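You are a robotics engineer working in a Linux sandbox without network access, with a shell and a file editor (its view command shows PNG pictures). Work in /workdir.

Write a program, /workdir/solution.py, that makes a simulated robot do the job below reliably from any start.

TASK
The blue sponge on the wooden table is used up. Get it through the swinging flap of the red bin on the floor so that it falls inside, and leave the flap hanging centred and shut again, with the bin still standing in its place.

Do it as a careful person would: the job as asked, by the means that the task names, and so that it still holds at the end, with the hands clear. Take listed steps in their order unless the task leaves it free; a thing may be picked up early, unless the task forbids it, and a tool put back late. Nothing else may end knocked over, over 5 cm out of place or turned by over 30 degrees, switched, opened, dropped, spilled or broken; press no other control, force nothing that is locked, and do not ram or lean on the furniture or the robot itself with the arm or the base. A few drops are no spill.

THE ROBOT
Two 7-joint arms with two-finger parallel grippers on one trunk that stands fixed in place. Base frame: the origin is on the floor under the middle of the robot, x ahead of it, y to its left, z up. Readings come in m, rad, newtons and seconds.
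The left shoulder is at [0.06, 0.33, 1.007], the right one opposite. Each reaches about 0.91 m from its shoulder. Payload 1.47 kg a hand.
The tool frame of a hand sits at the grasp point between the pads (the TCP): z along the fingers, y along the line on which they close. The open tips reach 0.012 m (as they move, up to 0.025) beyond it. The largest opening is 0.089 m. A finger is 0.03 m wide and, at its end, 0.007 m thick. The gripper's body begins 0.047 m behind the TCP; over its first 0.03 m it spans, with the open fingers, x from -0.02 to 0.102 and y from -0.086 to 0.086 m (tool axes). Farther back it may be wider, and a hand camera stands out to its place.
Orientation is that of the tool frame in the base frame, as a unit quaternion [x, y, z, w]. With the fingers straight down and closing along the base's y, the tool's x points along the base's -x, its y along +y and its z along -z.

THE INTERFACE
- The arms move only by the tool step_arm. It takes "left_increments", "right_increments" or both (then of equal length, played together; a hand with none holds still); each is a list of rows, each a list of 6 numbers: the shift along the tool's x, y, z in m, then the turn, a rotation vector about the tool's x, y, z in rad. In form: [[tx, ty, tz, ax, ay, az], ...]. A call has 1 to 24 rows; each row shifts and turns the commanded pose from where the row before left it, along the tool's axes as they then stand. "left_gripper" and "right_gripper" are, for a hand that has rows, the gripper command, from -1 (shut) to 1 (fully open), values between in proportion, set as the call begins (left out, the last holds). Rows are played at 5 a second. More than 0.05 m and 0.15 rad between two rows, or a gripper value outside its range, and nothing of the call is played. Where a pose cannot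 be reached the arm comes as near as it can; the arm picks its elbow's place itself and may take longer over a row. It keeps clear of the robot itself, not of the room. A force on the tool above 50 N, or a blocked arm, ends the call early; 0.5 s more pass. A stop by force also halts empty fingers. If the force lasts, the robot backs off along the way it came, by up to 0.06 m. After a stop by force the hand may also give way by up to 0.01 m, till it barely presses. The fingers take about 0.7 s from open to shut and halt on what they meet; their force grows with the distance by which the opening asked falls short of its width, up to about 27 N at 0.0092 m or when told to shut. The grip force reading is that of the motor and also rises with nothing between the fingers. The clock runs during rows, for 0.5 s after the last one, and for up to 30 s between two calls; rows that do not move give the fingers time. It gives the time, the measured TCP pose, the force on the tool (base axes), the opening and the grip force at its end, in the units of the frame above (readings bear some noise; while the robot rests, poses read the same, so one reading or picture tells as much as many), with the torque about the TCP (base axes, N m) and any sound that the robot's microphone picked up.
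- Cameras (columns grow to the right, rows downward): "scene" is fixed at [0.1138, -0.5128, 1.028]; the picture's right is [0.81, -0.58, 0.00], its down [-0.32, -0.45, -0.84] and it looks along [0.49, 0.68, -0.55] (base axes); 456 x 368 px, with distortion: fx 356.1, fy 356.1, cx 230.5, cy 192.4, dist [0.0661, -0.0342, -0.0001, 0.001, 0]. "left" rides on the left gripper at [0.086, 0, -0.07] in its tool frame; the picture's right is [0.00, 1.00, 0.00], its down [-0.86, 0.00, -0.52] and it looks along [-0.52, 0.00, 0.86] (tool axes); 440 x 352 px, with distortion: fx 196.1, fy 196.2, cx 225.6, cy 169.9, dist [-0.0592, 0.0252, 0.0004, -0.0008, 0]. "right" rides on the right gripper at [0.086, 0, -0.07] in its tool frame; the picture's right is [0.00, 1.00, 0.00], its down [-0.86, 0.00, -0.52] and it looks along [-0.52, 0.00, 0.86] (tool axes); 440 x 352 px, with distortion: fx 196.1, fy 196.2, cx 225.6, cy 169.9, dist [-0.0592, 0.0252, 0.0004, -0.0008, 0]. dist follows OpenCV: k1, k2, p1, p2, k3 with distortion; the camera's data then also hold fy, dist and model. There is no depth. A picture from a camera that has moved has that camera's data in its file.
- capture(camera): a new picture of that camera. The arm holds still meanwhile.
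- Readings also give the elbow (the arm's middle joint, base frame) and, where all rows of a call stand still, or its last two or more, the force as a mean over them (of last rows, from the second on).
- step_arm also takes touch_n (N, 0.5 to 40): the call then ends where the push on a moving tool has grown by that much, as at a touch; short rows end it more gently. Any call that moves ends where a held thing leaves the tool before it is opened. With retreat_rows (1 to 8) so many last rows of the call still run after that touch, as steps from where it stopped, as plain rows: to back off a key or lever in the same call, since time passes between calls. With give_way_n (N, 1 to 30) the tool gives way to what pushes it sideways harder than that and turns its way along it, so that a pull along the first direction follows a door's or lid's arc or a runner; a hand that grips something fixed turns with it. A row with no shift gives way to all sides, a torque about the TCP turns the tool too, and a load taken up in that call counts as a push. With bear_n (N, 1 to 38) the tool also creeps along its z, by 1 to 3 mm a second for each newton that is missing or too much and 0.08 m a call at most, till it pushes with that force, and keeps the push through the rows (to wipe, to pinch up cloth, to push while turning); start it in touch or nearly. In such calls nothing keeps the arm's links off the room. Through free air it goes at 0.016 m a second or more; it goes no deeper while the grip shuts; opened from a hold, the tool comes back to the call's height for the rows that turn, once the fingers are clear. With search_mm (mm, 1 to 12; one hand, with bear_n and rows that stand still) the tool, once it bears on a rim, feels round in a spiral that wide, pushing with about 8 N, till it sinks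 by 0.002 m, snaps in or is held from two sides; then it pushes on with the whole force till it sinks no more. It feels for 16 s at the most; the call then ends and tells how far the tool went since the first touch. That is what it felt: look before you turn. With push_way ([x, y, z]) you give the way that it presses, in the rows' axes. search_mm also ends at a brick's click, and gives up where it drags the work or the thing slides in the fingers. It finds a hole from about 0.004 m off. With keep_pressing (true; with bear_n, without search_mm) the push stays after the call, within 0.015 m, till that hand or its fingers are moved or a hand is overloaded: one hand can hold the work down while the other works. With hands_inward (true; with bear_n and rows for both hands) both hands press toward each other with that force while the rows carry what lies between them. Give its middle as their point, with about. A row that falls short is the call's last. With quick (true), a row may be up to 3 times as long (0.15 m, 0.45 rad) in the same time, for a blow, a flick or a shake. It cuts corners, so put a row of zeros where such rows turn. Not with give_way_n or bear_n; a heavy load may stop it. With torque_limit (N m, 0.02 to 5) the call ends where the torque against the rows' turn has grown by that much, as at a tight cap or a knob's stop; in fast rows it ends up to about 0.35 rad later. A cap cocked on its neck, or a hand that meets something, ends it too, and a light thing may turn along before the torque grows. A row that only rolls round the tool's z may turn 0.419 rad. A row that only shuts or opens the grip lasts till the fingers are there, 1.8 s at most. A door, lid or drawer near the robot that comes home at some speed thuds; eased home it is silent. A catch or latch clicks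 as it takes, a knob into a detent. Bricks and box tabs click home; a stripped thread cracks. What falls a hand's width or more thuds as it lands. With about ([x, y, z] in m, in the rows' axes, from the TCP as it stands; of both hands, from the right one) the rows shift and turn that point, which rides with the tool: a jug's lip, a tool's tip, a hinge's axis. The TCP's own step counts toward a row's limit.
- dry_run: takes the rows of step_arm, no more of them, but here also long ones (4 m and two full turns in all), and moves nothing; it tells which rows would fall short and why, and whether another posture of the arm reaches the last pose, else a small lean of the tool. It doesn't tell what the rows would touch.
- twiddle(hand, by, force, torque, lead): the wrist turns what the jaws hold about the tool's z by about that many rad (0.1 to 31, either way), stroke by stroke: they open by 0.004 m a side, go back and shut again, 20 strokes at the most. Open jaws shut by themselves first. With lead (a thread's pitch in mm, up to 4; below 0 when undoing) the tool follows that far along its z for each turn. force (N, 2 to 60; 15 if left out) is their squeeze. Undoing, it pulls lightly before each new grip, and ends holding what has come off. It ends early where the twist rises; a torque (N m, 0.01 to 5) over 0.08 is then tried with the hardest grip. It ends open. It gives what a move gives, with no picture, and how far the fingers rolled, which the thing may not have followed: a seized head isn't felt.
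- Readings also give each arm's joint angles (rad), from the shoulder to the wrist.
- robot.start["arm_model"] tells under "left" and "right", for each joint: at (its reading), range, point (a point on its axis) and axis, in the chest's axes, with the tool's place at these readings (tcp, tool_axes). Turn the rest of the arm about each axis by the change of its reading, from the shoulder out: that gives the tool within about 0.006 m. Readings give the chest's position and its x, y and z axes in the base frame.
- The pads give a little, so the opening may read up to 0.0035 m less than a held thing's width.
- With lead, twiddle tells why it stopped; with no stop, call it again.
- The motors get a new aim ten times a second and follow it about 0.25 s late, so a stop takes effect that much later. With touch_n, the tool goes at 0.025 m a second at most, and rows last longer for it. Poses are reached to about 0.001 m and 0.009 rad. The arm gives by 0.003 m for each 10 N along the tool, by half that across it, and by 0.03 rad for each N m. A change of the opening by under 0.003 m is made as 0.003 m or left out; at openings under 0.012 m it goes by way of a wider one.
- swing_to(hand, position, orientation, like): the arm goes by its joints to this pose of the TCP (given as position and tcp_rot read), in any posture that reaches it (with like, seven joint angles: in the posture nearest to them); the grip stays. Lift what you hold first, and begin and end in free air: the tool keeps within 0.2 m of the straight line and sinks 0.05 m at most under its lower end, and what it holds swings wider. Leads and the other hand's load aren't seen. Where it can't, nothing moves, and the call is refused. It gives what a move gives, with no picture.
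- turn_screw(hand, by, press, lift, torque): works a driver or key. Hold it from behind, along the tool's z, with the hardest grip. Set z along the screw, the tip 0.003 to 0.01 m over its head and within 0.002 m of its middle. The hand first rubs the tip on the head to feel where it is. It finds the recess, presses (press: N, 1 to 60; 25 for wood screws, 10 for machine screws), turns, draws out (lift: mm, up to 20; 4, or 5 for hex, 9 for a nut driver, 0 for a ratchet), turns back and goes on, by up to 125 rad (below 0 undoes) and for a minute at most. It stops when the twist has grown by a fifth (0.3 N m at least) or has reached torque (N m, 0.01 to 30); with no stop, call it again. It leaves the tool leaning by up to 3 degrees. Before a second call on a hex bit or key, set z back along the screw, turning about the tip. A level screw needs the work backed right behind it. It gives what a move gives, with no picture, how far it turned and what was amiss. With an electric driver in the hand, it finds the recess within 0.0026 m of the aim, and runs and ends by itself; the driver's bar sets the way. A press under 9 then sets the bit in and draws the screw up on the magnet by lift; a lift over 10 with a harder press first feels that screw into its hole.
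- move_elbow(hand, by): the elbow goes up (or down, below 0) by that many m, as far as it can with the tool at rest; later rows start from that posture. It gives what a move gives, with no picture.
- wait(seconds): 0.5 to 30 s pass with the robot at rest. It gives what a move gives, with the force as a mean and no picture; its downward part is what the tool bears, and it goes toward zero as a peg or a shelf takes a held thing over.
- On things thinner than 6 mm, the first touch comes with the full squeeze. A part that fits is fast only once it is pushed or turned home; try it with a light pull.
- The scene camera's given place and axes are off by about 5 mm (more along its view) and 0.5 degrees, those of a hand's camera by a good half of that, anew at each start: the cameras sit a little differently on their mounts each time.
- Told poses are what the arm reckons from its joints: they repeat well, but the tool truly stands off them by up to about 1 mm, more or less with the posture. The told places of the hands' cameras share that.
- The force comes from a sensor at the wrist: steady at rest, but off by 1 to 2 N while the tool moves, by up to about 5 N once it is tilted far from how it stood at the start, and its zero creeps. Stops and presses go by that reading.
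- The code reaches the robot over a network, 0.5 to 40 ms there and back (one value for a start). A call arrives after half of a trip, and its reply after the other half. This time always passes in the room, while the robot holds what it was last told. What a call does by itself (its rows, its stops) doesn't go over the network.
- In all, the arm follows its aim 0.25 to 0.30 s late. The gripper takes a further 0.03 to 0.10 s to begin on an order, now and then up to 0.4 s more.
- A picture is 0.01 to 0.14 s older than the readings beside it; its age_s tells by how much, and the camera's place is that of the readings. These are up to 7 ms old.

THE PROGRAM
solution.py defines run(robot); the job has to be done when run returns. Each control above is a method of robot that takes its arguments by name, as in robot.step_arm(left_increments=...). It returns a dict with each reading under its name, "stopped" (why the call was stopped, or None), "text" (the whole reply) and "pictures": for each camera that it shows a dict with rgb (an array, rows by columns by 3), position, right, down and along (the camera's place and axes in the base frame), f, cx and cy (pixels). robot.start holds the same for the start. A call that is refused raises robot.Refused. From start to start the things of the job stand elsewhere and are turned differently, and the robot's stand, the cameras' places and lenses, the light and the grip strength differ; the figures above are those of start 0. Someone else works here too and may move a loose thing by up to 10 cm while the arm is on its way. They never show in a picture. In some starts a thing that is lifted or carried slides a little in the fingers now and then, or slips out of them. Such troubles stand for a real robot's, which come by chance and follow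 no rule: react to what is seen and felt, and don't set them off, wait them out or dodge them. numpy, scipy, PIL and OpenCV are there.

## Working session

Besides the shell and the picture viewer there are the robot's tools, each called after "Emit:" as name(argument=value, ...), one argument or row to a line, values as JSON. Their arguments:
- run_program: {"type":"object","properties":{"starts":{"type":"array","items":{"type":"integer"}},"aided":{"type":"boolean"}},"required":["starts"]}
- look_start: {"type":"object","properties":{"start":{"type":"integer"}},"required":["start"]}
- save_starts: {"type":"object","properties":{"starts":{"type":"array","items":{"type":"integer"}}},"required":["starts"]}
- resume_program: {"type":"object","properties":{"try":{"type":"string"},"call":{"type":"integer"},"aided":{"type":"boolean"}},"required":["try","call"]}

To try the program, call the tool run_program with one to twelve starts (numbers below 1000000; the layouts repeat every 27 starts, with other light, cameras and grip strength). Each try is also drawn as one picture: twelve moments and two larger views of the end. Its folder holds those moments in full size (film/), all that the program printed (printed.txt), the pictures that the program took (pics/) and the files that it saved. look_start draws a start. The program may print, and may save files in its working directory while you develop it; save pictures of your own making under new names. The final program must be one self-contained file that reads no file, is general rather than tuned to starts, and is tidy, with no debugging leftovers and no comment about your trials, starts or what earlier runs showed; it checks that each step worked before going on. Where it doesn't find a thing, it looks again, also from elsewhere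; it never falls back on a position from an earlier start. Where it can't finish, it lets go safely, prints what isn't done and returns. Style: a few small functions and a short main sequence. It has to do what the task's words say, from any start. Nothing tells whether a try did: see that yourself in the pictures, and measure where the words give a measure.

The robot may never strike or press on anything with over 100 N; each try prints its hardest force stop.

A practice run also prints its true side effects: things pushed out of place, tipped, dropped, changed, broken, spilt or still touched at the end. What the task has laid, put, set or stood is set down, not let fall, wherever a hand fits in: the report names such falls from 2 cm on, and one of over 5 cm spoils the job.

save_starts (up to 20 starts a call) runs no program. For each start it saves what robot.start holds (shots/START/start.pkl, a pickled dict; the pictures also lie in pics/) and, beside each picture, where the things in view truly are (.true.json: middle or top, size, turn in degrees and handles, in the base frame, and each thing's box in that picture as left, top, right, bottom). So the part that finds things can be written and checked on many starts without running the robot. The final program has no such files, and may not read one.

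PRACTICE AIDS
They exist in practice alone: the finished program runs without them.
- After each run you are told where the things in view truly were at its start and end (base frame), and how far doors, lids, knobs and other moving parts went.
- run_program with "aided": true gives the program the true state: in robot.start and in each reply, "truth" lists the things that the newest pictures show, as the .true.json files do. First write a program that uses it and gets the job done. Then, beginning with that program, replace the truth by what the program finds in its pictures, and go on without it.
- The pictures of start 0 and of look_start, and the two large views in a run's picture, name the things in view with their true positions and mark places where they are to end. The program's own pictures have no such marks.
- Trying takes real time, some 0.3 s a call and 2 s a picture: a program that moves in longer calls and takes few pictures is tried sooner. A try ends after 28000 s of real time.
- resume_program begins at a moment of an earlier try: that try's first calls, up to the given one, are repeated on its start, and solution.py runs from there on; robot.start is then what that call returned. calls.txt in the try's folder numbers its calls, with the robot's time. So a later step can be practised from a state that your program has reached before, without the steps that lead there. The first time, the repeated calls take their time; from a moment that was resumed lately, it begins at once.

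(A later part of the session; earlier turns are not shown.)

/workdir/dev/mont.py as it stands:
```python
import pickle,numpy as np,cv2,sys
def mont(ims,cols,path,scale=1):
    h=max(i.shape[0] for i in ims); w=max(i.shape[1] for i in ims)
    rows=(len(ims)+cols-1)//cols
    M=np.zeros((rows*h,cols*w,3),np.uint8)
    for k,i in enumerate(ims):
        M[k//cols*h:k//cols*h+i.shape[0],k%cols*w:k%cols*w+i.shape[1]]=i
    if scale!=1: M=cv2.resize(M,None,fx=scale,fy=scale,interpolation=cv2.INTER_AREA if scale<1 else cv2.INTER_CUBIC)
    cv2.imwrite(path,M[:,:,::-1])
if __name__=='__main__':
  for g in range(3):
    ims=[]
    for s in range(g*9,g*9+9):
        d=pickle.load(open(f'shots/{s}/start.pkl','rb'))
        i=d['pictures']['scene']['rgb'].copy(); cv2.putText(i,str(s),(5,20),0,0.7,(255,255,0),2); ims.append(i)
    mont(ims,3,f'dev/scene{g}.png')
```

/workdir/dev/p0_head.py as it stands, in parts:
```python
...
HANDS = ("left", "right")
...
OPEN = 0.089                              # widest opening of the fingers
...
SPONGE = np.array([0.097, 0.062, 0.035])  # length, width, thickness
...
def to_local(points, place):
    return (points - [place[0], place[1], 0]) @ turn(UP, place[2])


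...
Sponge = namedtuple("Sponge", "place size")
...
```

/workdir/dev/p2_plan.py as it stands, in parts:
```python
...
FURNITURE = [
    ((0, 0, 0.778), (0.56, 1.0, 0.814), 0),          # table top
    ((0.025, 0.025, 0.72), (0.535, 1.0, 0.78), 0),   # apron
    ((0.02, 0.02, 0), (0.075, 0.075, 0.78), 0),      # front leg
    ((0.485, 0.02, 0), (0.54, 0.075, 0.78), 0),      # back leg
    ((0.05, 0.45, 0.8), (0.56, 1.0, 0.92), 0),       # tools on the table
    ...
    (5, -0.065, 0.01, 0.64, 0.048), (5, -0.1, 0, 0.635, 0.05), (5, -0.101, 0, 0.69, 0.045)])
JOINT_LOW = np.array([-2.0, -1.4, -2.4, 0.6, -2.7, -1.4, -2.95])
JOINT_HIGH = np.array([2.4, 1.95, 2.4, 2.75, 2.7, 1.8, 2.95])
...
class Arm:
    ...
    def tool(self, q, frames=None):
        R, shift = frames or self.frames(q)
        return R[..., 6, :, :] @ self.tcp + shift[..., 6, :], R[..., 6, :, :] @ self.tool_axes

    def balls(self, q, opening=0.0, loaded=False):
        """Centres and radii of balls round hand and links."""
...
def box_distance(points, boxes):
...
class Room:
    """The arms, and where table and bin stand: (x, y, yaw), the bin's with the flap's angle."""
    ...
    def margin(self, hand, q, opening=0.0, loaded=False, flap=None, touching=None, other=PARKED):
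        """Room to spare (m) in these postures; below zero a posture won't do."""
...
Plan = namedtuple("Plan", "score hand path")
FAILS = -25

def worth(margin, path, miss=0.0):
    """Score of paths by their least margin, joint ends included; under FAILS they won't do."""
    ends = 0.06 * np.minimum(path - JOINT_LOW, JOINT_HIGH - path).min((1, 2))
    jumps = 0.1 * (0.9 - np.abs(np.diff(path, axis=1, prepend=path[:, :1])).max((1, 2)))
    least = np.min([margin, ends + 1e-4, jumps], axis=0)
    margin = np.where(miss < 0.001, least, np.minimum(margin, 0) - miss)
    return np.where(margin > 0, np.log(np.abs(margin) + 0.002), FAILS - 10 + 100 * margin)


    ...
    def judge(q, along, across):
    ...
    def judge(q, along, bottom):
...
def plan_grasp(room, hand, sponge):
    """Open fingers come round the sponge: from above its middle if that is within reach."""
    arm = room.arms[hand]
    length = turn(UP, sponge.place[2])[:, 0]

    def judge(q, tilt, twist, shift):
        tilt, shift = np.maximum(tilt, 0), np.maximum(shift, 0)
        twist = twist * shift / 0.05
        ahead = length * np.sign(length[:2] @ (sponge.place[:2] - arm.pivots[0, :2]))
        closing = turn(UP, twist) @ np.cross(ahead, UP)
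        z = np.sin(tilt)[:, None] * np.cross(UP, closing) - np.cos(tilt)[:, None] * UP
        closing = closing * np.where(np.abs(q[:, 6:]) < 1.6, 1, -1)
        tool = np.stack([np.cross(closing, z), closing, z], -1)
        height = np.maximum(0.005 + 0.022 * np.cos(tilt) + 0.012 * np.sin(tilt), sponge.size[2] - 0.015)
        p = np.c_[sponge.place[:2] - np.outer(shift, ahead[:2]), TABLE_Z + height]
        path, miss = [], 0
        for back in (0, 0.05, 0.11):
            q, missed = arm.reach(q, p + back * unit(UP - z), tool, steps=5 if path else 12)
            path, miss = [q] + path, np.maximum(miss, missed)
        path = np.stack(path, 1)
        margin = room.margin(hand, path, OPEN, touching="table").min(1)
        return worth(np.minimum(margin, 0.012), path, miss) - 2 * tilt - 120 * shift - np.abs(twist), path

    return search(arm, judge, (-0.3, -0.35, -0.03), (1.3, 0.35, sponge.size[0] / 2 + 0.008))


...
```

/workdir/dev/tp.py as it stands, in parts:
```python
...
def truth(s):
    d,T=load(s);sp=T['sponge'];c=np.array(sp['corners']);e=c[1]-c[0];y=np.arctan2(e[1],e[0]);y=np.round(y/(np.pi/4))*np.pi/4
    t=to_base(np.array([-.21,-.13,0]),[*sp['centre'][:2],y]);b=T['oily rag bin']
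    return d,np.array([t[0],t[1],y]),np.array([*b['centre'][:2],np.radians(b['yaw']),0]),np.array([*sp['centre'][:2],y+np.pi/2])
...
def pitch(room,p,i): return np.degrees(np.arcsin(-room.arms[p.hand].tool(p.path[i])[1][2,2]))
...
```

```bash
cd /workdir/dev; cat tp.py tv.py p9_debug.py sheet.py showlog.py; cat /tmp/l.py; ls ../runs | tail -30; ls ../shots | tr '\n' ' '; cat ../runs/022_start27020/printed.txt; cat ../runs/022_start27026/printed.txt
```

```text
import time,sys,os
os.environ['OMP_NUM_THREADS']='1';os.environ['OPENBLAS_NUM_THREADS']='1'
from kin import load
exec(open('/workdir/dev/p0_head.py').read()+open('/workdir/dev/p2_plan.py').read())
np.set_printoptions(precision=3,suppress=True,linewidth=200)
def truth(s):
    d,T=load(s);sp=T['sponge'];c=np.array(sp['corners']);e=c[1]-c[0];y=np.arctan2(e[1],e[0]);y=np.round(y/(np.pi/4))*np.pi/4
    t=to_base(np.array([-.21,-.13,0]),[*sp['centre'][:2],y]);b=T['oily rag bin']
    return d,np.array([t[0],t[1],y]),np.array([*b['centre'][:2],np.radians(b['yaw']),0]),np.array([*sp['centre'][:2],y+np.pi/2])
held=corners([-.0485,-.031,-.008],[.0485,.031,.027])
def pitch(room,p,i): return np.degrees(np.arcsin(-room.arms[p.hand].tool(p.path[i])[1][2,2]))
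def one(s):
    d,t,b,sp=truth(s);room=Room(d,t,b);t0=time.time();out=[]
    g=[plan_grasp(room,h,Sponge(sp,SPONGE)) for h in HANDS]
    f=lambda ps,i:' '.join('%s%6.1f p%2.0f'%(p.hand[0],p.score,pitch(room,p,i)) for p in ps)
    out.append('%2d bin %s table %s grasp %s %.1f'%(s,b[:3],t,f(g,-1),time.time()-t0))
    for a in (1,-1):
        a=a*np.radians(59);t0=time.time()
        o=[plan_push(room,h,0,a) for h in HANDS];c=[plan_push(room,h,a,0) for h in HANDS];dr=[plan_drop(room,h,held,a) for h in HANDS]
        out.append('   %2d | open %s | shut %s | drop %s | %.1f'%(np.sign(a),f(o,4),f(c,4),f(dr,-1),time.time()-t0))
    return '\n'.join(out)
if __name__=='__main__':
    from multiprocessing import Pool
    with Pool(2) as P:
        for o in P.imap(one,eval(sys.argv[1]) if len(sys.argv)>1 else range(27)): print(o,flush=True)
import time,sys,os,glob,pickle
os.environ['OMP_NUM_THREADS']='1';os.environ['OPENBLAS_NUM_THREADS']='1'
from mont import mont
exec(''.join(open('/workdir/dev/'+f).read() for f in ('p0_head.py','p1_see.py','p2_plan.py')))
cv2.setNumThreads(1)
np.set_printoptions(precision=1,suppress=True,linewidth=200)
def T(l): return {x['name']:x for x in l[3]}
def tbin(l):
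    t=T(l);b=t['oily rag bin'];f=t.get('oily rag bin flap')
    return np.array([*b['centre'][:2],np.arctan2(f['axis'][1],f['axis'][0]) if f else np.radians(b['yaw']),np.radians(f['now']) if f else 0])
def tsp(l):
    sp=T(l)['sponge'];c=np.array(sp['corners']);e=c[1]-c[0];f=c[3]-c[0]
    if np.linalg.norm(f)>np.linalg.norm(e): e=f
    return np.array([*sp['centre'][:2],np.arctan2(e[1],e[0])])
def ttab(L):
    sp=tsp(L[0]);y=np.round((sp[2]%np.pi-np.pi/2)/(np.pi/4))*np.pi/4
    return np.r_[to_base(np.array([-.21,-.13,0]),[*sp[:2],y])[:2],y]
def err(a,b):
    d=np.array(a)-b;k=np.round(d[2]/np.pi);d[2]-=k*np.pi
    if len(d)>3: d[3]=a[3]*(-1)**k-b[3]
    return np.r_[d[:2]*1e3,np.degrees(d[2:])]
def overlay(v,parts,z=1):
    im=cv2.resize(np.clip(v.rgb*1.2,0,255).astype(np.uint8),None,fx=z,fy=z,interpolation=cv2.INTER_CUBIC)
    for q in v.outline(parts,np.zeros(6))[1]: im[int((q[1]+.5)*z),int((q[0]+.5)*z)]=(0,255,255)
    return im
RUNS=[r for r in sorted(glob.glob('/workdir/runs/0*')) if r.split('/')[-1][:3] in ('009','010','011','013') and '009_start1' not in r]
def load(r): return pickle.load(open(r+'/log.pkl','rb'))
def pmap(f,xs):
    from multiprocessing import Pool
    with Pool(2) as P:
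        out=[]
        for o in P.imap(f,xs):
            if isinstance(o,str): print(o,flush=True)
            out.append(o)
    return out


# DEBUG
import pickle,sys
np.set_printoptions(precision=3,suppress=True,linewidth=200)
LOG=[];TR={};SH=[0]
def _note(r):
    t=r.get('truth');t=t['things'] if isinstance(t,dict) else t
    for x in t or []: TR[x['name']]=x
_call=Body.call
def _c(self,control,**a):
    try: ok=_call(self,control,**a)
    except self.robot.Refused as e: print('   REFUSED',control,e);raise
    _note(self.now)
    if not ok or (self.now.get('heard') and 'touch_n' not in a): print('    %s %s t=%.0f stopped:'%(sys._getframe(2).f_code.co_name,control,self.now['clock']),self.now['stopped'],'heard:',self.now.get('heard'))
    if control=='swing_to':
        arm=self.room.arms[a['hand']];db=np.linalg.norm(arm.balls(arm.posture)[0]-arm.balls(np.array(a['like']))[0],axis=1).max()
        if db>.02: print('    posture off %.3f'%db,np.array(a['like']),arm.posture-a['like'])
    return ok
Body.call=_c
def _view(self,cam):
    self.call("wait",seconds=0.5);r=self.robot.capture(camera=cam);_note(r)
    LOG.append((sys._getframe(1).f_code.co_name,cam,r['pictures'][cam],list(TR.values()),{k:v for k,v in self.now.items() if k!='pictures'},self.room.table,self.room.bin))
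    return View(r['pictures'][cam])
Body.view=_view
_fo=fit_outline;_bf=best_fit
def fit_outline(*a): f=_fo(*a);SH[0]=f.share;return f
def best_fit(*a): f=_bf(*a);SH.append(f.share);return f
def _fmt(p): return 'None' if p is None else '(%s)'%' '.join(['%.0f'%(1e3*x) for x in p[:2]]+['%.1f'%np.degrees(x) for x in p[2:]])
def _wrap(name,show):
    f=globals()[name]
    def g(*a,**k):
        del SH[1:];r=f(*a,**k);s=show(r,*a)
        if s: print('[%d]'%(len(LOG)-1),s)
        return r
    globals()[name]=g
def _tf():
    f=TR.get('oily rag bin flap');return ' true flap %.1f'%f['now'] if f else ''
_wrap('see_table',lambda r,*a:'table %s %.2f'%(_fmt(r),SH[-1]))
_wrap('see_bin',lambda r,*a:'bin %s %.2f%s'%(_fmt(r),SH[-1],_tf()))
_wrap('see_sponge',lambda r,*a:'sponge %s %s %s'%(_fmt(r and r.place),r and r.size[2],np.round(SH[1:],2)))
_wrap('sponge_in_place',lambda r,*a:(not r or SH[0]<.65) and 'sponge_in_place %s %.2f'%(r,SH[0]))
_wrap('bin_in_place',lambda r,*a:(not r or SH[0]<.45) and 'bin_in_place %s %.2f'%(r,SH[0]))
_wrap('see_lodged',lambda r,*a:r is not None and 'LODGED %s'%r)
_wrap('stroke',lambda r,b,p,s,e,aim:'  push %s %.1f aim %.1f'%(p.hand,p.score,np.degrees(aim)))
_wrap('pick_up',lambda r,b,s:'  picked %s %.1f opening %.4f'%(r[0].hand,r[0].score,b.state(r[0].hand)['opening']))
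_wrap('plan_poke',lambda r,room,h,a:'  poke %s %.1f tip z %.3f'%(h,r.score,(lambda p,R:(p+TIP_REACH*R[:,2])[2])(*room.arms[h].tool(r.path[-1]))))
_wrap('let_fall',lambda r,*a:not r and '  NOT DELIVERED')
_run=run
def run(robot):
    try: _run(robot)
    finally: pickle.dump(LOG,open('log.pkl','wb'));print('clock',LOG[-1][4]['clock'])
import sys,pickle,cv2,glob
sys.path.insert(0,'/workdir/dev')
from mont import mont
ims=[]
for r in sorted(glob.glob('/workdir/runs/%s_*'%sys.argv[1])):
    L=pickle.load(open(r+'/log.pkl','rb'))
    k=max(i for i,l in enumerate(L) if l[0]=='let_fall')
    for j in (k,k+1,len(L)-1):
        i=L[j][2]['rgb'].copy(); cv2.putText(i,r.split('start')[-1]+' '+L[j][0],(5,25),0,0.8,(255,255,0),2); ims.append(i)
mont(ims,6,'/workdir/dev/v.png',0.55)
import sys,pickle,cv2
sys.path.insert(0,'/workdir/dev')
from mont import mont
L=pickle.load(open(sys.argv[1]+'/log.pkl','rb'))
idx=eval(sys.argv[2]) if len(sys.argv)>2 else range(len(L))
cols=int(sys.argv[3]) if len(sys.argv)>3 else 3
sc=float(sys.argv[4]) if len(sys.argv)>4 else 1
ims=[]
for k in idx:
    i=L[k][2]['rgb'].copy(); cv2.putText(i,f'{k} {L[k][0]}',(5,15),0,0.5,(255,255,0),1); ims.append(i)
mont(ims,cols,'/workdir/dev/v.png',sc)
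import sys;sys.path.insert(0,'/workdir/dev')
from tp import *
def one(s):
    d,t,b,sp=truth(s);room=Room(d,t,b);o='%2d'%s
    for a in np.arange(8)*np.pi/4:
        pl=sp+[.1*np.cos(a),.1*np.sin(a),0];g=best_of(plan_grasp(room,h,Sponge(pl,SPONGE)) for h in HANDS)
        p,R=room.arms[g.hand].tool(g.path[-1]);o+=' | %s %5.1f p%2.0f s%2.0f'%(g.hand[0],g.score,pitch(room,g,-1),1e3*np.linalg.norm(p[:2]-pl[:2]))
    return o
from multiprocessing import Pool
with Pool(2) as P:
    for o in P.imap(one,[0,11,16,20,22,24,25]): print(o,flush=True)
017_start66
017_start67
017_start68
018_start54
018_start58
018_start59
018_start60
018_start66
018_start67
018_start68
018_start69
018_start71
018_start74
020_start60
021_start54
021_start57
021_start66
021_start79
022_start27000
022_start27001
022_start27017
022_start27020
022_start27025
022_start27026
022_start540001
022_start540019
022_start540020
022_start540022
022_start540024
022_start540026
0 1 10 11 12 13 14 15 16 17 18 19 2 20 21 22 23 24 25 26 27 28 29 3 30 31 32 33 34 35 36 37 38 39 4 5 6 60 7 8 9 [4] table (702 78 -45.1) 0.57
[4] bin (468 7 27.4 -4.1) 0.88
[4] sponge (937 14 45.4) 0.035 [0.91 0.28 0.17]
[5] bin (463 6 27.5 0.2) 0.88
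[5]   push right -3.5 aim 58.0
[6] bin (463 5 26.9 59.3) 0.84
The sponge is not known to be in the bin: neither arm can work there.
[7] bin (464 5 26.8 59.5) 0.85
[7]   push left -3.4 aim 3.0
[8] bin (469 5 27.9 4.0) 0.84
[8]   push left -3.4 aim -1.0
[9] bin (466 8 27.6 1.3) 0.79
clock 153.7
[4] table (380 204 0.2) 0.62
[4] bin (753 55 118.1 -2.1) 0.60
[4] sponge (601 322 90.1) 0.035 [0.91 0.42 0.33]
[5] bin (754 54 118.8 0.3) 0.85
[5]   push left -4.5 aim -58.0
[6] bin (755 55 118.6 -59.7) 0.82
[7] sponge (601 319 90.1) 0.035 [0.83 0.41 0.63]
[9]   picked left -4.3 opening 0.0308
[11] bin (753 56 118.6 -59.3) 0.88
[11] LODGED 0.01965517241379326
[11]   poke left -9.7 tip z 0.409
[11]   poke right -40.6 tip z 0.422
[12] bin (754 56 118.5 -59.9) 0.89
[12]   push left -5.2 aim -3.0
[13] bin (756 56 118.8 -4.4) 0.90
[13]   push left -5.2 aim 1.4
[14] bin (755 54 118.6 -1.8) 0.86
[14]   push left -5.2 aim 3.2
[15] bin (754 56 118.6 -0.9) 0.87
clock 229.4
```

```bash
cd /workdir/dev; cat > /tmp/m.py <<'E'
import sys;sys.path.insert(0,'/workdir/dev')
from tp import *
def one(a):
    s,dx=a
    d,t,b,sp=truth(s);room=Room(d,t,b);o='%2d %5.3f'%(s,dx)
    pl=sp+[dx,0,0]
    for k in range(3):
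      for h in HANDS:
        g=plan_grasp(room,h,Sponge(pl,SPONGE))
        p,R=room.arms[g.hand].tool(g.path[-1]);o+=' | %s %5.1f p%2.0f s%2.0f'%(g.hand[0],g.score,pitch(room,g,-1),1e3*np.linalg.norm(p[:2]-pl[:2]))
        if k==0: o+=str(g.path[-1].round(2))
    return o
from multiprocessing import Pool
with Pool(2) as P:
    for o in P.imap(one,[(20,x) for x in (-.02,-.01,0,.004,.008,.012,.02)]): print(o,flush=True)
for s in range(27):
    d,t,b,sp=truth(s);print(s,t,b,sp, [round(np.linalg.norm(sp[:2]-[.06,y]),3) for y in (.33,-.33)])
E
python /tmp/m.py; python showlog.py ../runs/022_start27020 "[0,1,2,3,4,5]" 3 1
```

```text
20 -0.020 | l -51.1 p24 s112[ 0.97  1.46 -1.03  0.8  -0.16  0.64  1.51] | r -11.8 p28 s39[ 0.19  1.42  0.49  0.71  0.02  0.01 -0.57] | l -50.2 p15 s74 | r -11.8 p28 s39 | l -49.0 p17 s67 | r -11.8 p27 s39
20 -0.010 | l -58.2 p33 s189[ 0.45  1.62  1.71  0.6  -2.7   1.54  1.56] | r -13.0 p28 s49[ 0.18  1.43  0.5   0.71  0.02  0.01 -0.59] | l -52.8 p26 s132 | r -13.0 p28 s49 | l -53.5 p20 s98 | r -13.0 p28 s49
20 0.000 | l -52.3 p24 s117[ 0.87  1.52 -1.06  0.6  -0.1   0.79  1.47] | r -14.4 p27 s57[ 0.2   1.46  0.48  0.66  0.   -0.   -0.55] | l -53.0 p29 s134 | r -14.4 p26 s56 | l -57.0 p32 s174 | r -14.4 p27 s56
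20 0.004 | l -52.5 p17 s115[0.42 1.87 2.31 0.6  2.7  1.36 1.42] | r -43.6 p23 s55[ 0.08  1.58  0.97  0.6  -0.25  0.09 -0.82] | l -58.7 p34 s198 | r -43.7 p26 s56 | l -52.2 p26 s119 | r -43.6 p27 s56
20 0.008 | l -53.3 p22 s135[ 0.94  1.55 -1.18  0.67  0.02  0.69  1.45] | r -44.1 p28 s60[ 0.13  1.51  0.7   0.6  -0.26  0.1  -0.51] | l -53.1 p29 s116 | r -44.1 p25 s60 | l -68.3 p27 s275 | r -44.1 p25 s59
20 0.012 | l -58.7 p24 s168[ 0.41  1.64  1.17  0.6  -2.48  1.28 -1.51] | r -44.6 p28 s64[ 0.12  1.51  0.71  0.6  -0.31  0.11 -0.48] | l -56.8 p27 s133 | r -44.6 p29 s65 | l -54.6 p36 s131 | r -44.5 p28 s64
20 0.020 | l -61.0 p32 s218[ 0.29  1.63  1.68  0.89 -2.7   1.65 -1.51] | r -45.5 p30 s72[ 0.19  1.46  0.46  0.6  -0.15  0.11 -0.37] | l -56.2 p43 s163 | r -45.5 p29 s72 | l -59.9 p19 s181 | r -45.5 p31 s73
0 [0.39 0.19 0.  ] [0.532 0.026 3.054 0.   ] [0.6   0.32  1.571] [np.float64(0.54), np.float64(0.845)]
1 [0.44 0.19 0.  ] [ 0.743  0.068 -1.623  0.   ] [0.65  0.32  1.571] [np.float64(0.59), np.float64(0.878)]
2 [0.39 0.19 0.  ] [ 0.729 -0.013 -1.1    0.   ] [0.6   0.32  1.571] [np.float64(0.54), np.float64(0.845)]
3 [0.39 0.19 0.  ] [ 0.475 -0.012  0.157  0.   ] [0.6   0.32  1.571] [np.float64(0.54), np.float64(0.845)]
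4 [0.39 0.19 0.  ] [ 0.56  -0.036  2.548  0.   ] [0.6   0.32  1.571] [np.float64(0.54), np.float64(0.845)]
5 [0.39 0.19 0.  ] [ 0.442 -0.057  2.653  0.   ] [0.6   0.32  1.571] [np.float64(0.54), np.float64(0.845)]
6 [0.39 0.19 0.  ] [ 0.636 -0.018 -1.85   0.   ] [0.6   0.32  1.571] [np.float64(0.54), np.float64(0.845)]
7 [0.39 0.24 0.  ] [0.594 0.076 0.297 0.   ] [0.6   0.37  1.571] [np.float64(0.541), np.float64(0.884)]
8 [0.44 0.19 0.  ] [ 0.674 -0.011 -2.985  0.   ] [0.65  0.32  1.571] [np.float64(0.59), np.float64(0.878)]
9 [0.39 0.19 0.  ] [ 0.698 -0.054 -2.688  0.   ] [0.6   0.32  1.571] [np.float64(0.54), np.float64(0.845)]
10 [0.39 0.19 0.  ] [0.546 0.037 0.576 0.   ] [0.6   0.32  1.571] [np.float64(0.54), np.float64(0.845)]
11 [0.44 0.24 0.  ] [ 0.548 -0.003 -2.635  0.   ] [0.65  0.37  1.571] [np.float64(0.591), np.float64(0.915)]
12 [0.44 0.19 0.  ] [0.426 0.061 1.134 0.   ] [0.65  0.32  1.571] [np.float64(0.59), np.float64(0.878)]
13 [0.39 0.24 0.  ] [ 0.502  0.096 -0.192  0.   ] [0.6   0.37  1.571] [np.float64(0.541), np.float64(0.884)]
14 [0.44 0.19 0.  ] [ 0.539 -0.096  0.855  0.   ] [0.65  0.32  1.571] [np.float64(0.59), np.float64(0.878)]
15 [0.39 0.24 0.  ] [ 0.506  0.037 -2.025  0.   ] [0.6   0.37  1.571] [np.float64(0.541), np.float64(0.884)]
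16 [0.44 0.14 0.  ] [0.426 0.028 0.    0.   ] [0.65  0.27  1.571] [np.float64(0.593), np.float64(0.841)]
17 [0.39 0.19 0.  ] [ 0.787  0.037 -0.611  0.   ] [0.6   0.32  1.571] [np.float64(0.54), np.float64(0.845)]
18 [0.39 0.24 0.  ] [ 0.62   0.03  -3.107  0.   ] [0.6   0.37  1.571] [np.float64(0.541), np.float64(0.884)]
19 [0.39 0.19 0.  ] [ 0.735  0.043 -2.688  0.   ] [0.6   0.32  1.571] [np.float64(0.54), np.float64(0.845)]
20 [ 0.693  0.071 -0.785] [ 0.467  0.006 -2.67   0.   ] [0.933 0.014 0.785] [np.float64(0.928), np.float64(0.938)]
21 [0.39 0.24 0.  ] [0.38  0.057 1.518 0.   ] [0.6   0.37  1.571] [np.float64(0.541), np.float64(0.884)]
22 [0.424 0.34  0.785] [ 0.584  0.003 -1.169  0.   ] [0.481 0.58  2.356] [np.float64(0.49), np.float64(1.003)]
23 [0.44 0.19 0.  ] [ 0.494 -0.129 -0.07   0.   ] [0.65  0.32  1.571] [np.float64(0.59), np.float64(0.878)]
24 [0.19 0.39 0.  ] [0.601 0.236 0.838 0.   ] [0.4   0.52  1.571] [np.float64(0.389), np.float64(0.915)]
25 [0.707 0.269 0.785] [0.762 0.001 0.122 0.   ] [0.764 0.509 2.356] [np.float64(0.726), np.float64(1.095)]
26 [0.39 0.19 0.  ] [ 0.754  0.055 -1.065  0.   ] [0.6   0.32  1.571] [np.float64(0.54), np.float64(0.845)]
```

View /workdir/dev/v.png

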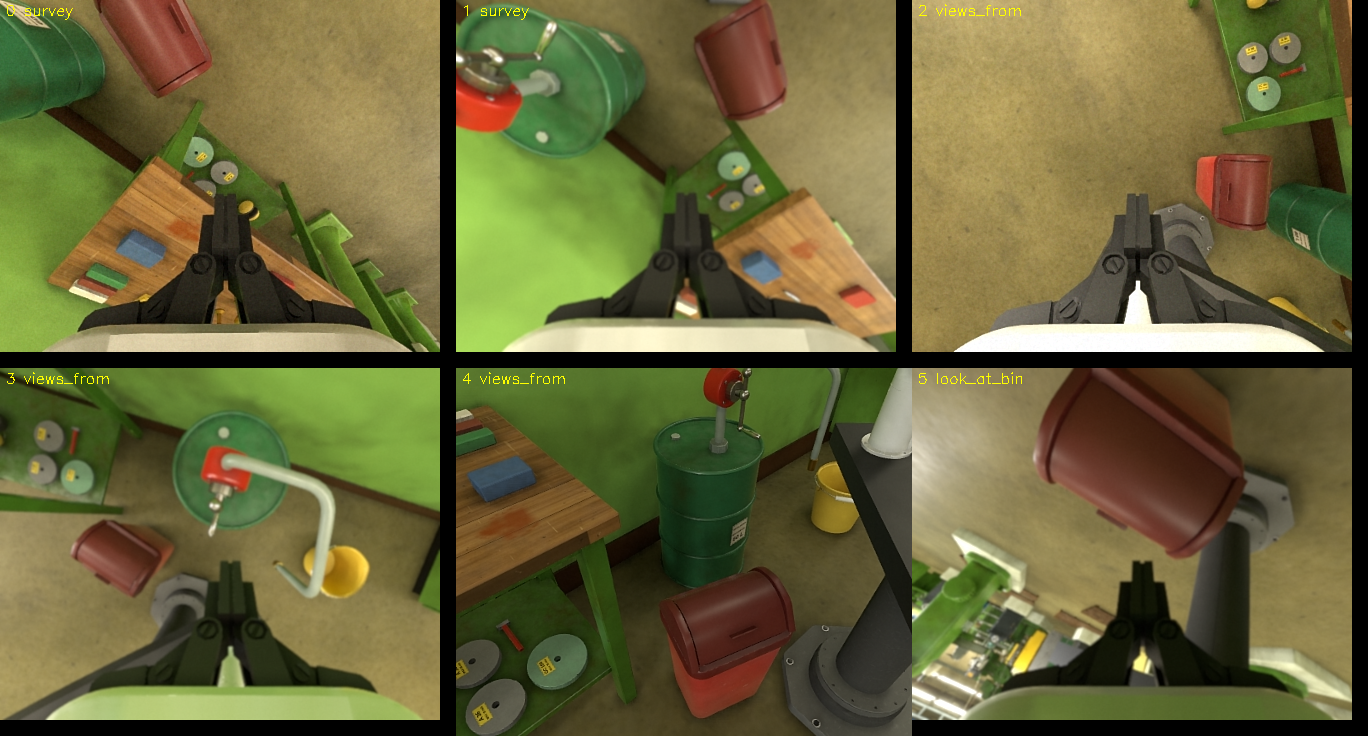

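```bash
cd /workdir/dev; cat > /tmp/m.py <<'E'
import sys;sys.path.insert(0,'/workdir/dev')
from tp import *
d,t,b,sp=truth(20)
for h in HANDS:
    m=d['arm_model'][h];print(h,np.array(m['range']).T)
room=Room(d,t,b);arm=room.arms['right']
for q4 in (0,.1,.2,.3,.4,.5,.6,.7,.8,1.0):
    q=np.array([[0,0,0,q4,0,q6,0] for q6 in np.linspace(-1.4,1.8,65)])
    r=np.linalg.norm(arm.tool(q)[0]-arm.pivots[0],axis=1);print(q4,r.max(),q[r.argmax(),5])
g=plan_grasp(room,'right',Sponge(sp,SPONGE));print(g.path, g.score)
print([room.margin('right',q,OPEN,touching='table') for q in g.path])
c,r=arm.balls(g.path[-1],OPEN);print(np.c_[c,r,box_distance(to_local(c,t),FURNITURE)-r])
print(arm.tool(g.path[-1]))
E
python /tmp/m.py; grep -h "picked\|sponge (" ../runs/*_start{20,47,74,128,540020}/printed.txt | head -60; ls -d ../runs/*
```

```text
left [[-3.054 -2.025 -3.054 -0.052 -3.054 -1.658 -3.054]
 [ 3.054  2.059  3.054  3.159  3.054  3.107  3.054]]
right [[-3.054 -2.025 -3.054 -0.052 -3.054 -1.658 -3.054]
 [ 3.054  2.059  3.054  3.159  3.054  3.107  3.054]]
0 0.8941977784986783 0.2500000000000002
0.1 0.8997968551536869 0.20000000000000018
0.2 0.9038006115206159 0.15000000000000013
0.3 0.9061988647692022 0.10000000000000009
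0.4 0.9069974301355502 0.10000000000000009
0.5 0.9062084421161918 0.050000000000000266
0.6 0.9038077963528971 2.220446049250313e-16
0.7 0.8998016295214061 -0.04999999999999982
0.8 0.8942001194514896 -0.09999999999999987
1.0 0.8782718361452297 -0.19999999999999973
[[ 0.018  0.965  0.485  1.348  0.033 -0.172 -0.474]
 [ 0.097  1.184  0.464  1.079  0.014 -0.13  -0.497]
 [ 0.201  1.455  0.466  0.66   0.     0.003 -0.525]] -14.413323632727606
[np.float64(0.03), np.float64(0.03), np.float64(0.01578225531956396)]
[[ 0.918 -0.068  0.835  0.006  0.015]
 [ 0.87   0.017  0.835  0.006  0.015]
 [ 0.925 -0.063  0.851  0.006  0.031]
 [ 0.877  0.021  0.851  0.006  0.031]
 [ 0.907 -0.076  0.844  0.009  0.021]
 [ 0.858  0.012  0.844  0.009  0.021]
 [ 0.913 -0.073  0.856  0.009  0.033]
 [ 0.863  0.015  0.856  0.009  0.033]
 [ 0.895 -0.089  0.861  0.013  0.034]
 [ 0.84   0.008  0.861  0.013  0.034]
 [ 0.876 -0.122  0.878  0.012  0.052]
 [ 0.802  0.008  0.878  0.012  0.052]
 [ 0.857 -0.085  0.877  0.027  0.036]
 [ 0.824 -0.027  0.877  0.027  0.036]
 [ 0.826 -0.093  0.893  0.034  0.047]
 [ 0.801 -0.05   0.893  0.034  0.045]
 [ 0.797 -0.101  0.907  0.038  0.066]
 [ 0.78  -0.07   0.907  0.038  0.062]
 [ 0.787 -0.142  0.922  0.016  0.121]
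 [ 0.739 -0.058  0.922  0.016  0.107]
 [ 0.84  -0.056  0.877  0.027  0.036]
 [ 0.761 -0.101  0.923  0.041  0.09 ]
 [ 0.797 -0.08   0.857  0.028  0.026]
 [ 0.869 -0.04   0.963  0.025  0.124]
 [ 0.832 -0.061  0.949  0.014  0.121]
 [ 0.216 -0.298  1.026  0.052  0.096]
 [ 0.281 -0.276  1.038  0.055  0.109]
 [ 0.33  -0.225  1.02   0.055  0.147]
 [ 0.349 -0.261  0.988  0.052  0.104]
 [ 0.361 -0.304  0.966  0.052  0.06 ]
 [ 0.467 -0.285  0.984  0.052  0.068]
 [ 0.463 -0.226  1.013  0.052  0.128]
 [ 0.527 -0.249  0.956  0.052  0.127]
 [ 0.517 -0.195  0.981  0.05   0.172]
 [ 0.416 -0.299  0.973  0.045  0.053]
 [ 0.562 -0.18   0.952  0.048  0.209]
 [ 0.618 -0.188  0.907  0.04   0.213]
 [ 0.668 -0.156  0.878  0.05   0.139]
 [ 0.654 -0.103  0.906  0.05   0.126]
 [ 0.682 -0.115  0.932  0.048  0.135]
 [ 0.701 -0.134  0.957  0.05   0.15 ]
 [ 0.744 -0.11   0.933  0.045  0.105]]
(array([ 0.893, -0.026,  0.846]), array([[ 0.395,  0.494,  0.775],
       [ 0.224, -0.87 ,  0.44 ],
       [ 0.891, -0.   , -0.455]]))
[4] sponge (932 11 45.1) 0.035 [0.76 0.33 0.24]
[7] sponge (929 12 45.0) 0.035 [0.78 0.17 0.3 ]
[10] sponge (839 60 53.1) 0.035 [0.89 0.48 0.63]
[11] sponge (840 59 53.3) 0.035 [0.83 0.42 0.54]
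[13]   picked right -6.5 opening 0.0293
[16] sponge (804 26 47.3) 0.035 [0.78 0.36 0.38]
[17] sponge (813 31 48.6) 0.035 [0.82 0.44 0.61]
[18] sponge (813 32 48.7) 0.035 [0.87 0.46 0.62]
[20]   picked right -5.6 opening 0.0293
[4] sponge (934 12 45.2) 0.035 [0.78 0.3  0.19]
[7] sponge (930 15 44.6) 0.035 [0.78 0.37 0.27]
[10] sponge (839 60 59.3) 0.035 [0.9  0.48 0.63]
[11] sponge (839 59 59.3) 0.035 [0.84 0.14 0.35]
[13]   picked right -7.3 opening 0.0296
[4] sponge (931 11 44.7) 0.035 [0.9  0.33 0.25]
[7] sponge (933 16 45.1) 0.035 [0.75 0.35 0.39]
[10] sponge (840 59 62.9) 0.035 [0.89 0.48 0.64]
[11] sponge (840 58 63.1) 0.035 [0.83 0.39 0.59]
[13]   picked right -7.8 opening 0.0312
../runs/004_start0
../runs/005_start0
../runs/006_start16
../runs/007_start25
../runs/008_start25
../runs/009_start0
../runs/009_start1
../runs/010_start1
../runs/010_start14
../runs/010_start17
../runs/010_start2
../runs/010_start20
../runs/010_start22
../runs/010_start24
../runs/010_start25
../runs/010_start26
../runs/010_start5
../runs/011_start28
../runs/011_start30
../runs/011_start31
../runs/011_start33
../runs/011_start34
../runs/011_start35
../runs/011_start36
../runs/011_start37
../runs/011_start38
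../runs/011_start39
../runs/011_start40
../runs/011_start47
../runs/012_start47
../runs/013_start34
../runs/014_start54
../runs/014_start55
../runs/015_start110
../runs/015_start111
../runs/015_start112
../runs/015_start113
../runs/015_start114
../runs/015_start115
../runs/015_start116
../runs/015_start117
../runs/015_start118
../runs/015_start119
../runs/015_start120
../runs/015_start121
../runs/016_start122
../runs/016_start123
../runs/016_start124
../runs/016_start125
../runs/016_start126
../runs/016_start127
../runs/016_start128
../runs/016_start129
../runs/016_start130
../runs/016_start131
../runs/016_start132
../runs/016_start133
../runs/017_start54
../runs/017_start56
../runs/017_start57
../runs/017_start58
../runs/017_start59
../runs/017_start60
../runs/017_start61
../runs/017_start64
../runs/017_start65
../runs/017_start66
../runs/017_start67
../runs/017_start68
../runs/018_start54
../runs/018_start58
../runs/018_start59
../runs/018_start60
../runs/018_start66
../runs/018_start67
../runs/018_start68
../runs/018_start69
../runs/018_start71
../runs/018_start74
../runs/020_start60
../runs/021_start54
../runs/021_start57
../runs/021_start66
../runs/021_start79
../runs/022_start27000
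../runs/022_start27001
../runs/022_start27017
../runs/022_start27020
../runs/022_start27025
../runs/022_start27026
../runs/022_start540001
../runs/022_start540019
../runs/022_start540020
../runs/022_start540022
../runs/022_start540024
../runs/022_start540026
```

```bash
cd /workdir/dev; cp p2_plan.py /tmp/p2_old.py; python - <<'E'
s=open('p2_plan.py').read()
s=s.replace("FAILS - 10 + 100 * margin)","FAILS - 10 + 1000 * margin)")
s=s.replace("""    def judge(q, tilt, twist, shift):
        tilt, shift = np.maximum(tilt, 0), np.maximum(shift, 0)
        twist = twist * shift / 0.05
""","""    def judge(q, tilt, twist, shift):
        tilt, shift = np.maximum(tilt, 0), np.maximum(shift, 0)
        twist = twist * shift / 0.05
""")
s=s.replace("(1.3, 0.35, sponge.size[0] / 2 + 0.008))","(1.3, 0.35, sponge.size[0] / 2 + 0.016))")
open('p2_plan.py','w').write(s)
E
cat > /tmp/m.py <<'E'
import sys;sys.path.insert(0,'/workdir/dev')
from tp import *
def one(a):
    s,dx=a
    d,t,b,sp=truth(s);room=Room(d,t,b);o='%2d %6.3f'%(s,dx)
    pl=sp+[dx,0,0]
    for k in range(4):
      for h in HANDS[1:]:
        g=plan_grasp(room,h,Sponge(pl,SPONGE))
        p,R=room.arms[g.hand].tool(g.path[-1]);o+=' | %s %5.1f p%2.0f s%2.0f h%2.0f q4 %.2f'%(g.hand[0],g.score,pitch(room,g,-1),1e3*np.linalg.norm(p[:2]-pl[:2]),np.degrees(np.arctan2(R[1,2],R[0,2])),g.path[-1][3])
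    return o
from multiprocessing import Pool
with Pool(2) as P:
    for o in P.imap(one,[(20,x) for x in (-.02,-.01,-.005,0,.004,.008,.012,.016,.02)]): print(o,flush=True)
E
python /tmp/m.py; python showlog.py ../runs/022_start540020 "[7,8,9,10,11,12]" 3 1; cat ../runs/022_start540020/printed.txt
```

```text
20 -0.020 | r -11.8 p28 s39 h32 q4 0.71 | r -11.8 p28 s39 h32 q4 0.72 | r -11.8 p28 s39 h32 q4 0.71 | r -11.8 p28 s39 h32 q4 0.71
20 -0.010 | r -13.0 p27 s49 h32 q4 0.71 | r -13.0 p28 s49 h32 q4 0.71 | r -13.0 p28 s49 h31 q4 0.71 | r -13.0 p27 s49 h31 q4 0.71
20 -0.005 | r -13.7 p28 s54 h31 q4 0.71 | r -13.7 p28 s54 h31 q4 0.71 | r -13.7 p28 s54 h32 q4 0.71 | r -13.7 p28 s55 h31 q4 0.71
20  0.000 | r -14.3 p27 s59 h31 q4 0.71 | r -14.3 p28 s60 h31 q4 0.71 | r -14.3 p28 s60 h31 q4 0.71 | r -14.3 p28 s60 h31 q4 0.71
20  0.004 | r -14.8 p28 s64 h31 q4 0.71 | r -14.8 p28 s64 h31 q4 0.71 | r -14.8 p28 s64 h31 q4 0.71 | r -14.8 p28 s64 h31 q4 0.71
20  0.008 | r -15.5 p27 s65 h29 q4 0.65 | r -15.5 p27 s65 h29 q4 0.65 | r -15.5 p27 s65 h29 q4 0.65 | r -15.5 p27 s64 h29 q4 0.65
20  0.012 | r -50.3 p26 s65 h21 q4 0.60 | r -50.6 p27 s66 h33 q4 0.60 | r -50.3 p26 s66 h34 q4 0.60 | r -50.4 p24 s65 h29 q4 0.60
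20  0.016 | r -50.7 p26 s69 h29 q4 0.60 | r -50.8 p25 s70 h30 q4 0.60 | r -50.7 p26 s70 h29 q4 0.60 | r -50.8 p29 s70 h21 q4 0.60
20  0.020 | r -54.8 p25 s73 h19 q4 0.60 | r -54.8 p29 s73 h24 q4 0.61 | r -54.8 p28 s73 h20 q4 0.61 | r -54.7 p29 s73 h19 q4 0.61
[4] table (698 74 -44.9) 0.55
[4] bin (465 5 27.5 -6.5) 0.82
[4] sponge (931 11 44.7) 0.035 [0.9  0.33 0.25]
[5] bin (467 8 27.8 -0.9) 0.84
[5]   push right -3.5 aim 58.0
[6] bin (468 8 27.5 57.6) 0.84
[7] sponge (933 16 45.1) 0.035 [0.75 0.35 0.39]
[10] sponge (840 59 62.9) 0.035 [0.89 0.48 0.64]
[11] sponge (840 58 63.1) 0.035 [0.83 0.39 0.59]
[13]   picked right -7.8 opening 0.0312
[14] bin_in_place True 0.33
[15] bin (468 7 27.4 58.3) 0.77
[15]   push left -3.4 aim 3.0
[16] bin (463 11 27.5 3.5) 0.82
[16]   push left -3.4 aim -0.5
[17] bin (462 14 28.6 -1.5) 0.78
[17]   push left -3.4 aim -3.0
[18] bin (463 8 27.8 -1.3) 0.77
clock 245.5
```

View /workdir/dev/v.png

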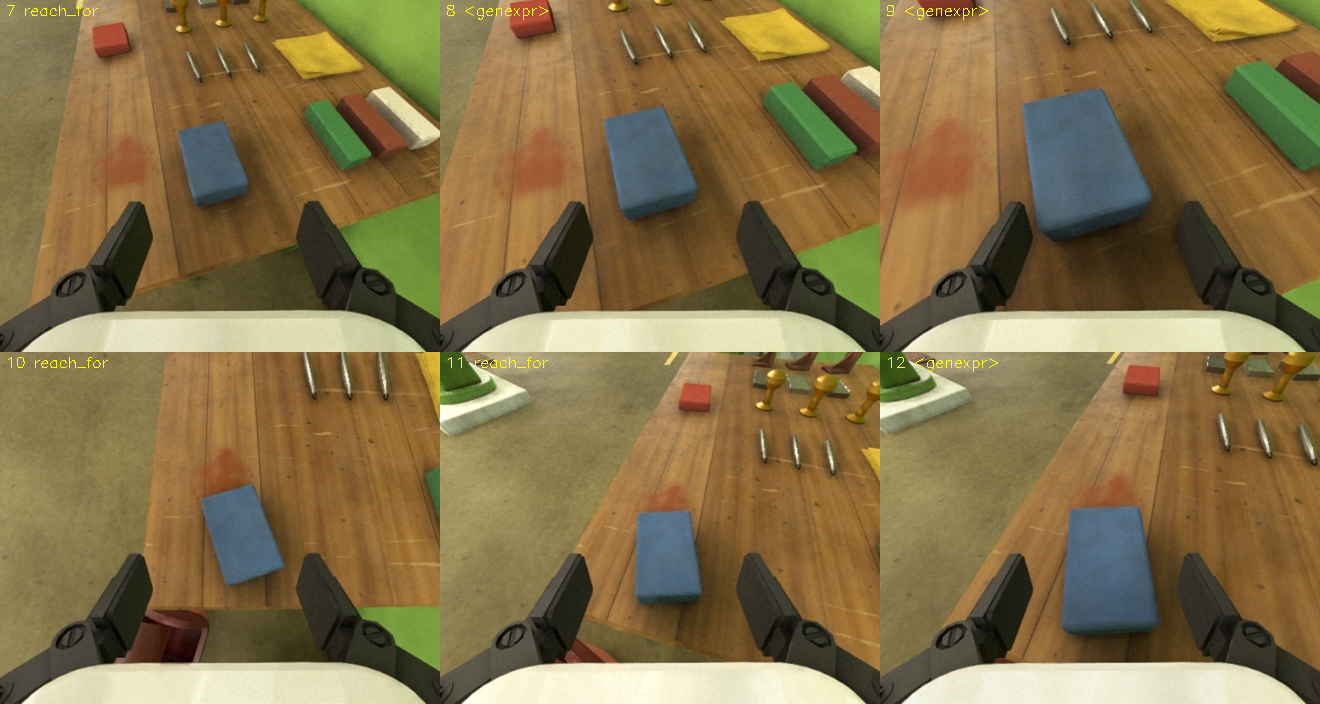

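```bash
cd /workdir/dev; python - <<'E'
s=open('p2_plan.py').read()
s=s.replace("FAILS = -25","FAILS = -50")
s=s.replace("""        return worth(np.minimum(margin, 0.012), path, miss) - 2 * tilt - 120 * shift - np.abs(twist), path
""","""        flaws = 2 * tilt + np.abs(twist) + 120 * shift + 500 * np.maximum(shift - sponge.size[0] / 2, 0)
        return worth(np.minimum(margin, 0.012), path, miss) - flaws, path
""")
s=s.replace("sponge.size[0] / 2 + 0.016))","sponge.size[0] / 2 + 0.025))")
open('p2_plan.py','w').write(s)
E
python /tmp/m.py; sed -i 's/-2.4, 0.6, -2.7/-2.4, 0.55, -2.7/' p2_plan.py; python /tmp/m.py; python showlog.py ../runs/022_start27026 "[8,9,10,11,12,15]" 3 1
```

```text
20 -0.020 | r -11.8 p28 s39 h32 q4 0.71 | r -11.8 p28 s39 h32 q4 0.71 | r -11.8 p28 s39 h31 q4 0.71 | r -11.8 p28 s39 h32 q4 0.71
20 -0.010 | r -13.0 p28 s48 h30 q4 0.70 | r -13.0 p28 s48 h30 q4 0.70 | r -13.0 p28 s48 h31 q4 0.70 | r -13.0 p27 s48 h31 q4 0.70
20 -0.005 | r -14.6 p28 s49 h26 q4 0.60 | r -14.6 p27 s49 h28 q4 0.61 | r -14.6 p27 s49 h28 q4 0.60 | r -14.6 p27 s49 h28 q4 0.61
20  0.000 | r -17.8 p27 s54 h27 q4 0.61 | r -17.8 p26 s54 h29 q4 0.60 | r -17.8 p27 s54 h28 q4 0.61 | r -17.8 p27 s54 h27 q4 0.61
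20  0.004 | r -20.4 p27 s58 h27 q4 0.60 | r -20.4 p27 s58 h27 q4 0.60 | r -20.4 p28 s58 h26 q4 0.60 | r -20.4 p26 s58 h29 q4 0.61
20  0.008 | r -23.0 p26 s62 h28 q4 0.61 | r -22.9 p27 s62 h27 q4 0.61 | r -22.9 p27 s62 h26 q4 0.60 | r -22.9 p28 s62 h23 q4 0.61
20  0.012 | r -25.5 p28 s66 h24 q4 0.60 | r -25.5 p27 s67 h26 q4 0.61 | r -25.5 p27 s67 h28 q4 0.61 | r -25.5 p27 s66 h27 q4 0.60
20  0.016 | r -28.1 p27 s70 h25 q4 0.60 | r -28.1 p26 s70 h27 q4 0.60 | r -28.1 p28 s71 h25 q4 0.60 | r -28.2 p28 s71 h19 q4 0.60
20  0.020 | r -86.6 p26 s74 h19 q4 0.60 | r -86.5 p23 s74 h31 q4 0.60 | r -86.5 p28 s73 h21 q4 0.60 | r -86.6 p26 s74 h31 q4 0.60
20 -0.020 | r -11.5 p28 s37 h32 q4 0.68 | r -11.5 p28 s37 h32 q4 0.68 | r -11.5 p28 s37 h31 q4 0.68 | r -11.5 p28 s37 h32 q4 0.68
20 -0.010 | r -12.7 p28 s48 h32 q4 0.68 | r -12.7 p28 s47 h32 q4 0.68 | r -12.7 p27 s47 h32 q4 0.68 | r -12.7 p28 s48 h32 q4 0.68
20 -0.005 | r -13.7 p27 s49 h28 q4 0.59 | r -13.7 p28 s49 h26 q4 0.59 | r -13.7 p27 s49 h28 q4 0.59 | r -13.7 p26 s48 h30 q4 0.59
20  0.000 | r -16.7 p28 s53 h26 q4 0.57 | r -16.7 p27 s53 h28 q4 0.57 | r -16.7 p27 s53 h27 q4 0.57 | r -16.7 p27 s53 h28 q4 0.57
20  0.004 | r -19.3 p27 s57 h26 q4 0.57 | r -19.3 p27 s57 h26 q4 0.57 | r -19.3 p27 s57 h28 q4 0.57 | r -19.3 p27 s57 h27 q4 0.57
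20  0.008 | r -21.9 p27 s61 h25 q4 0.57 | r -21.9 p28 s61 h24 q4 0.57 | r -21.9 p27 s61 h26 q4 0.57 | r -21.9 p27 s61 h26 q4 0.57
20  0.012 | r -24.5 p27 s65 h26 q4 0.57 | r -24.5 p27 s65 h25 q4 0.57 | r -24.5 p27 s65 h24 q4 0.57 | r -24.5 p27 s65 h25 q4 0.57
20  0.016 | r -27.1 p27 s69 h25 q4 0.57 | r -27.1 p27 s69 h26 q4 0.57 | r -27.1 p27 s69 h26 q4 0.57 | r -27.1 p27 s69 h27 q4 0.57
20  0.020 | r -29.8 p25 s74 h31 q4 0.56 | r -29.7 p27 s74 h26 q4 0.56 | r -29.7 p27 s74 h26 q4 0.56 | r -29.7 p27 s74 h26 q4 0.56
```

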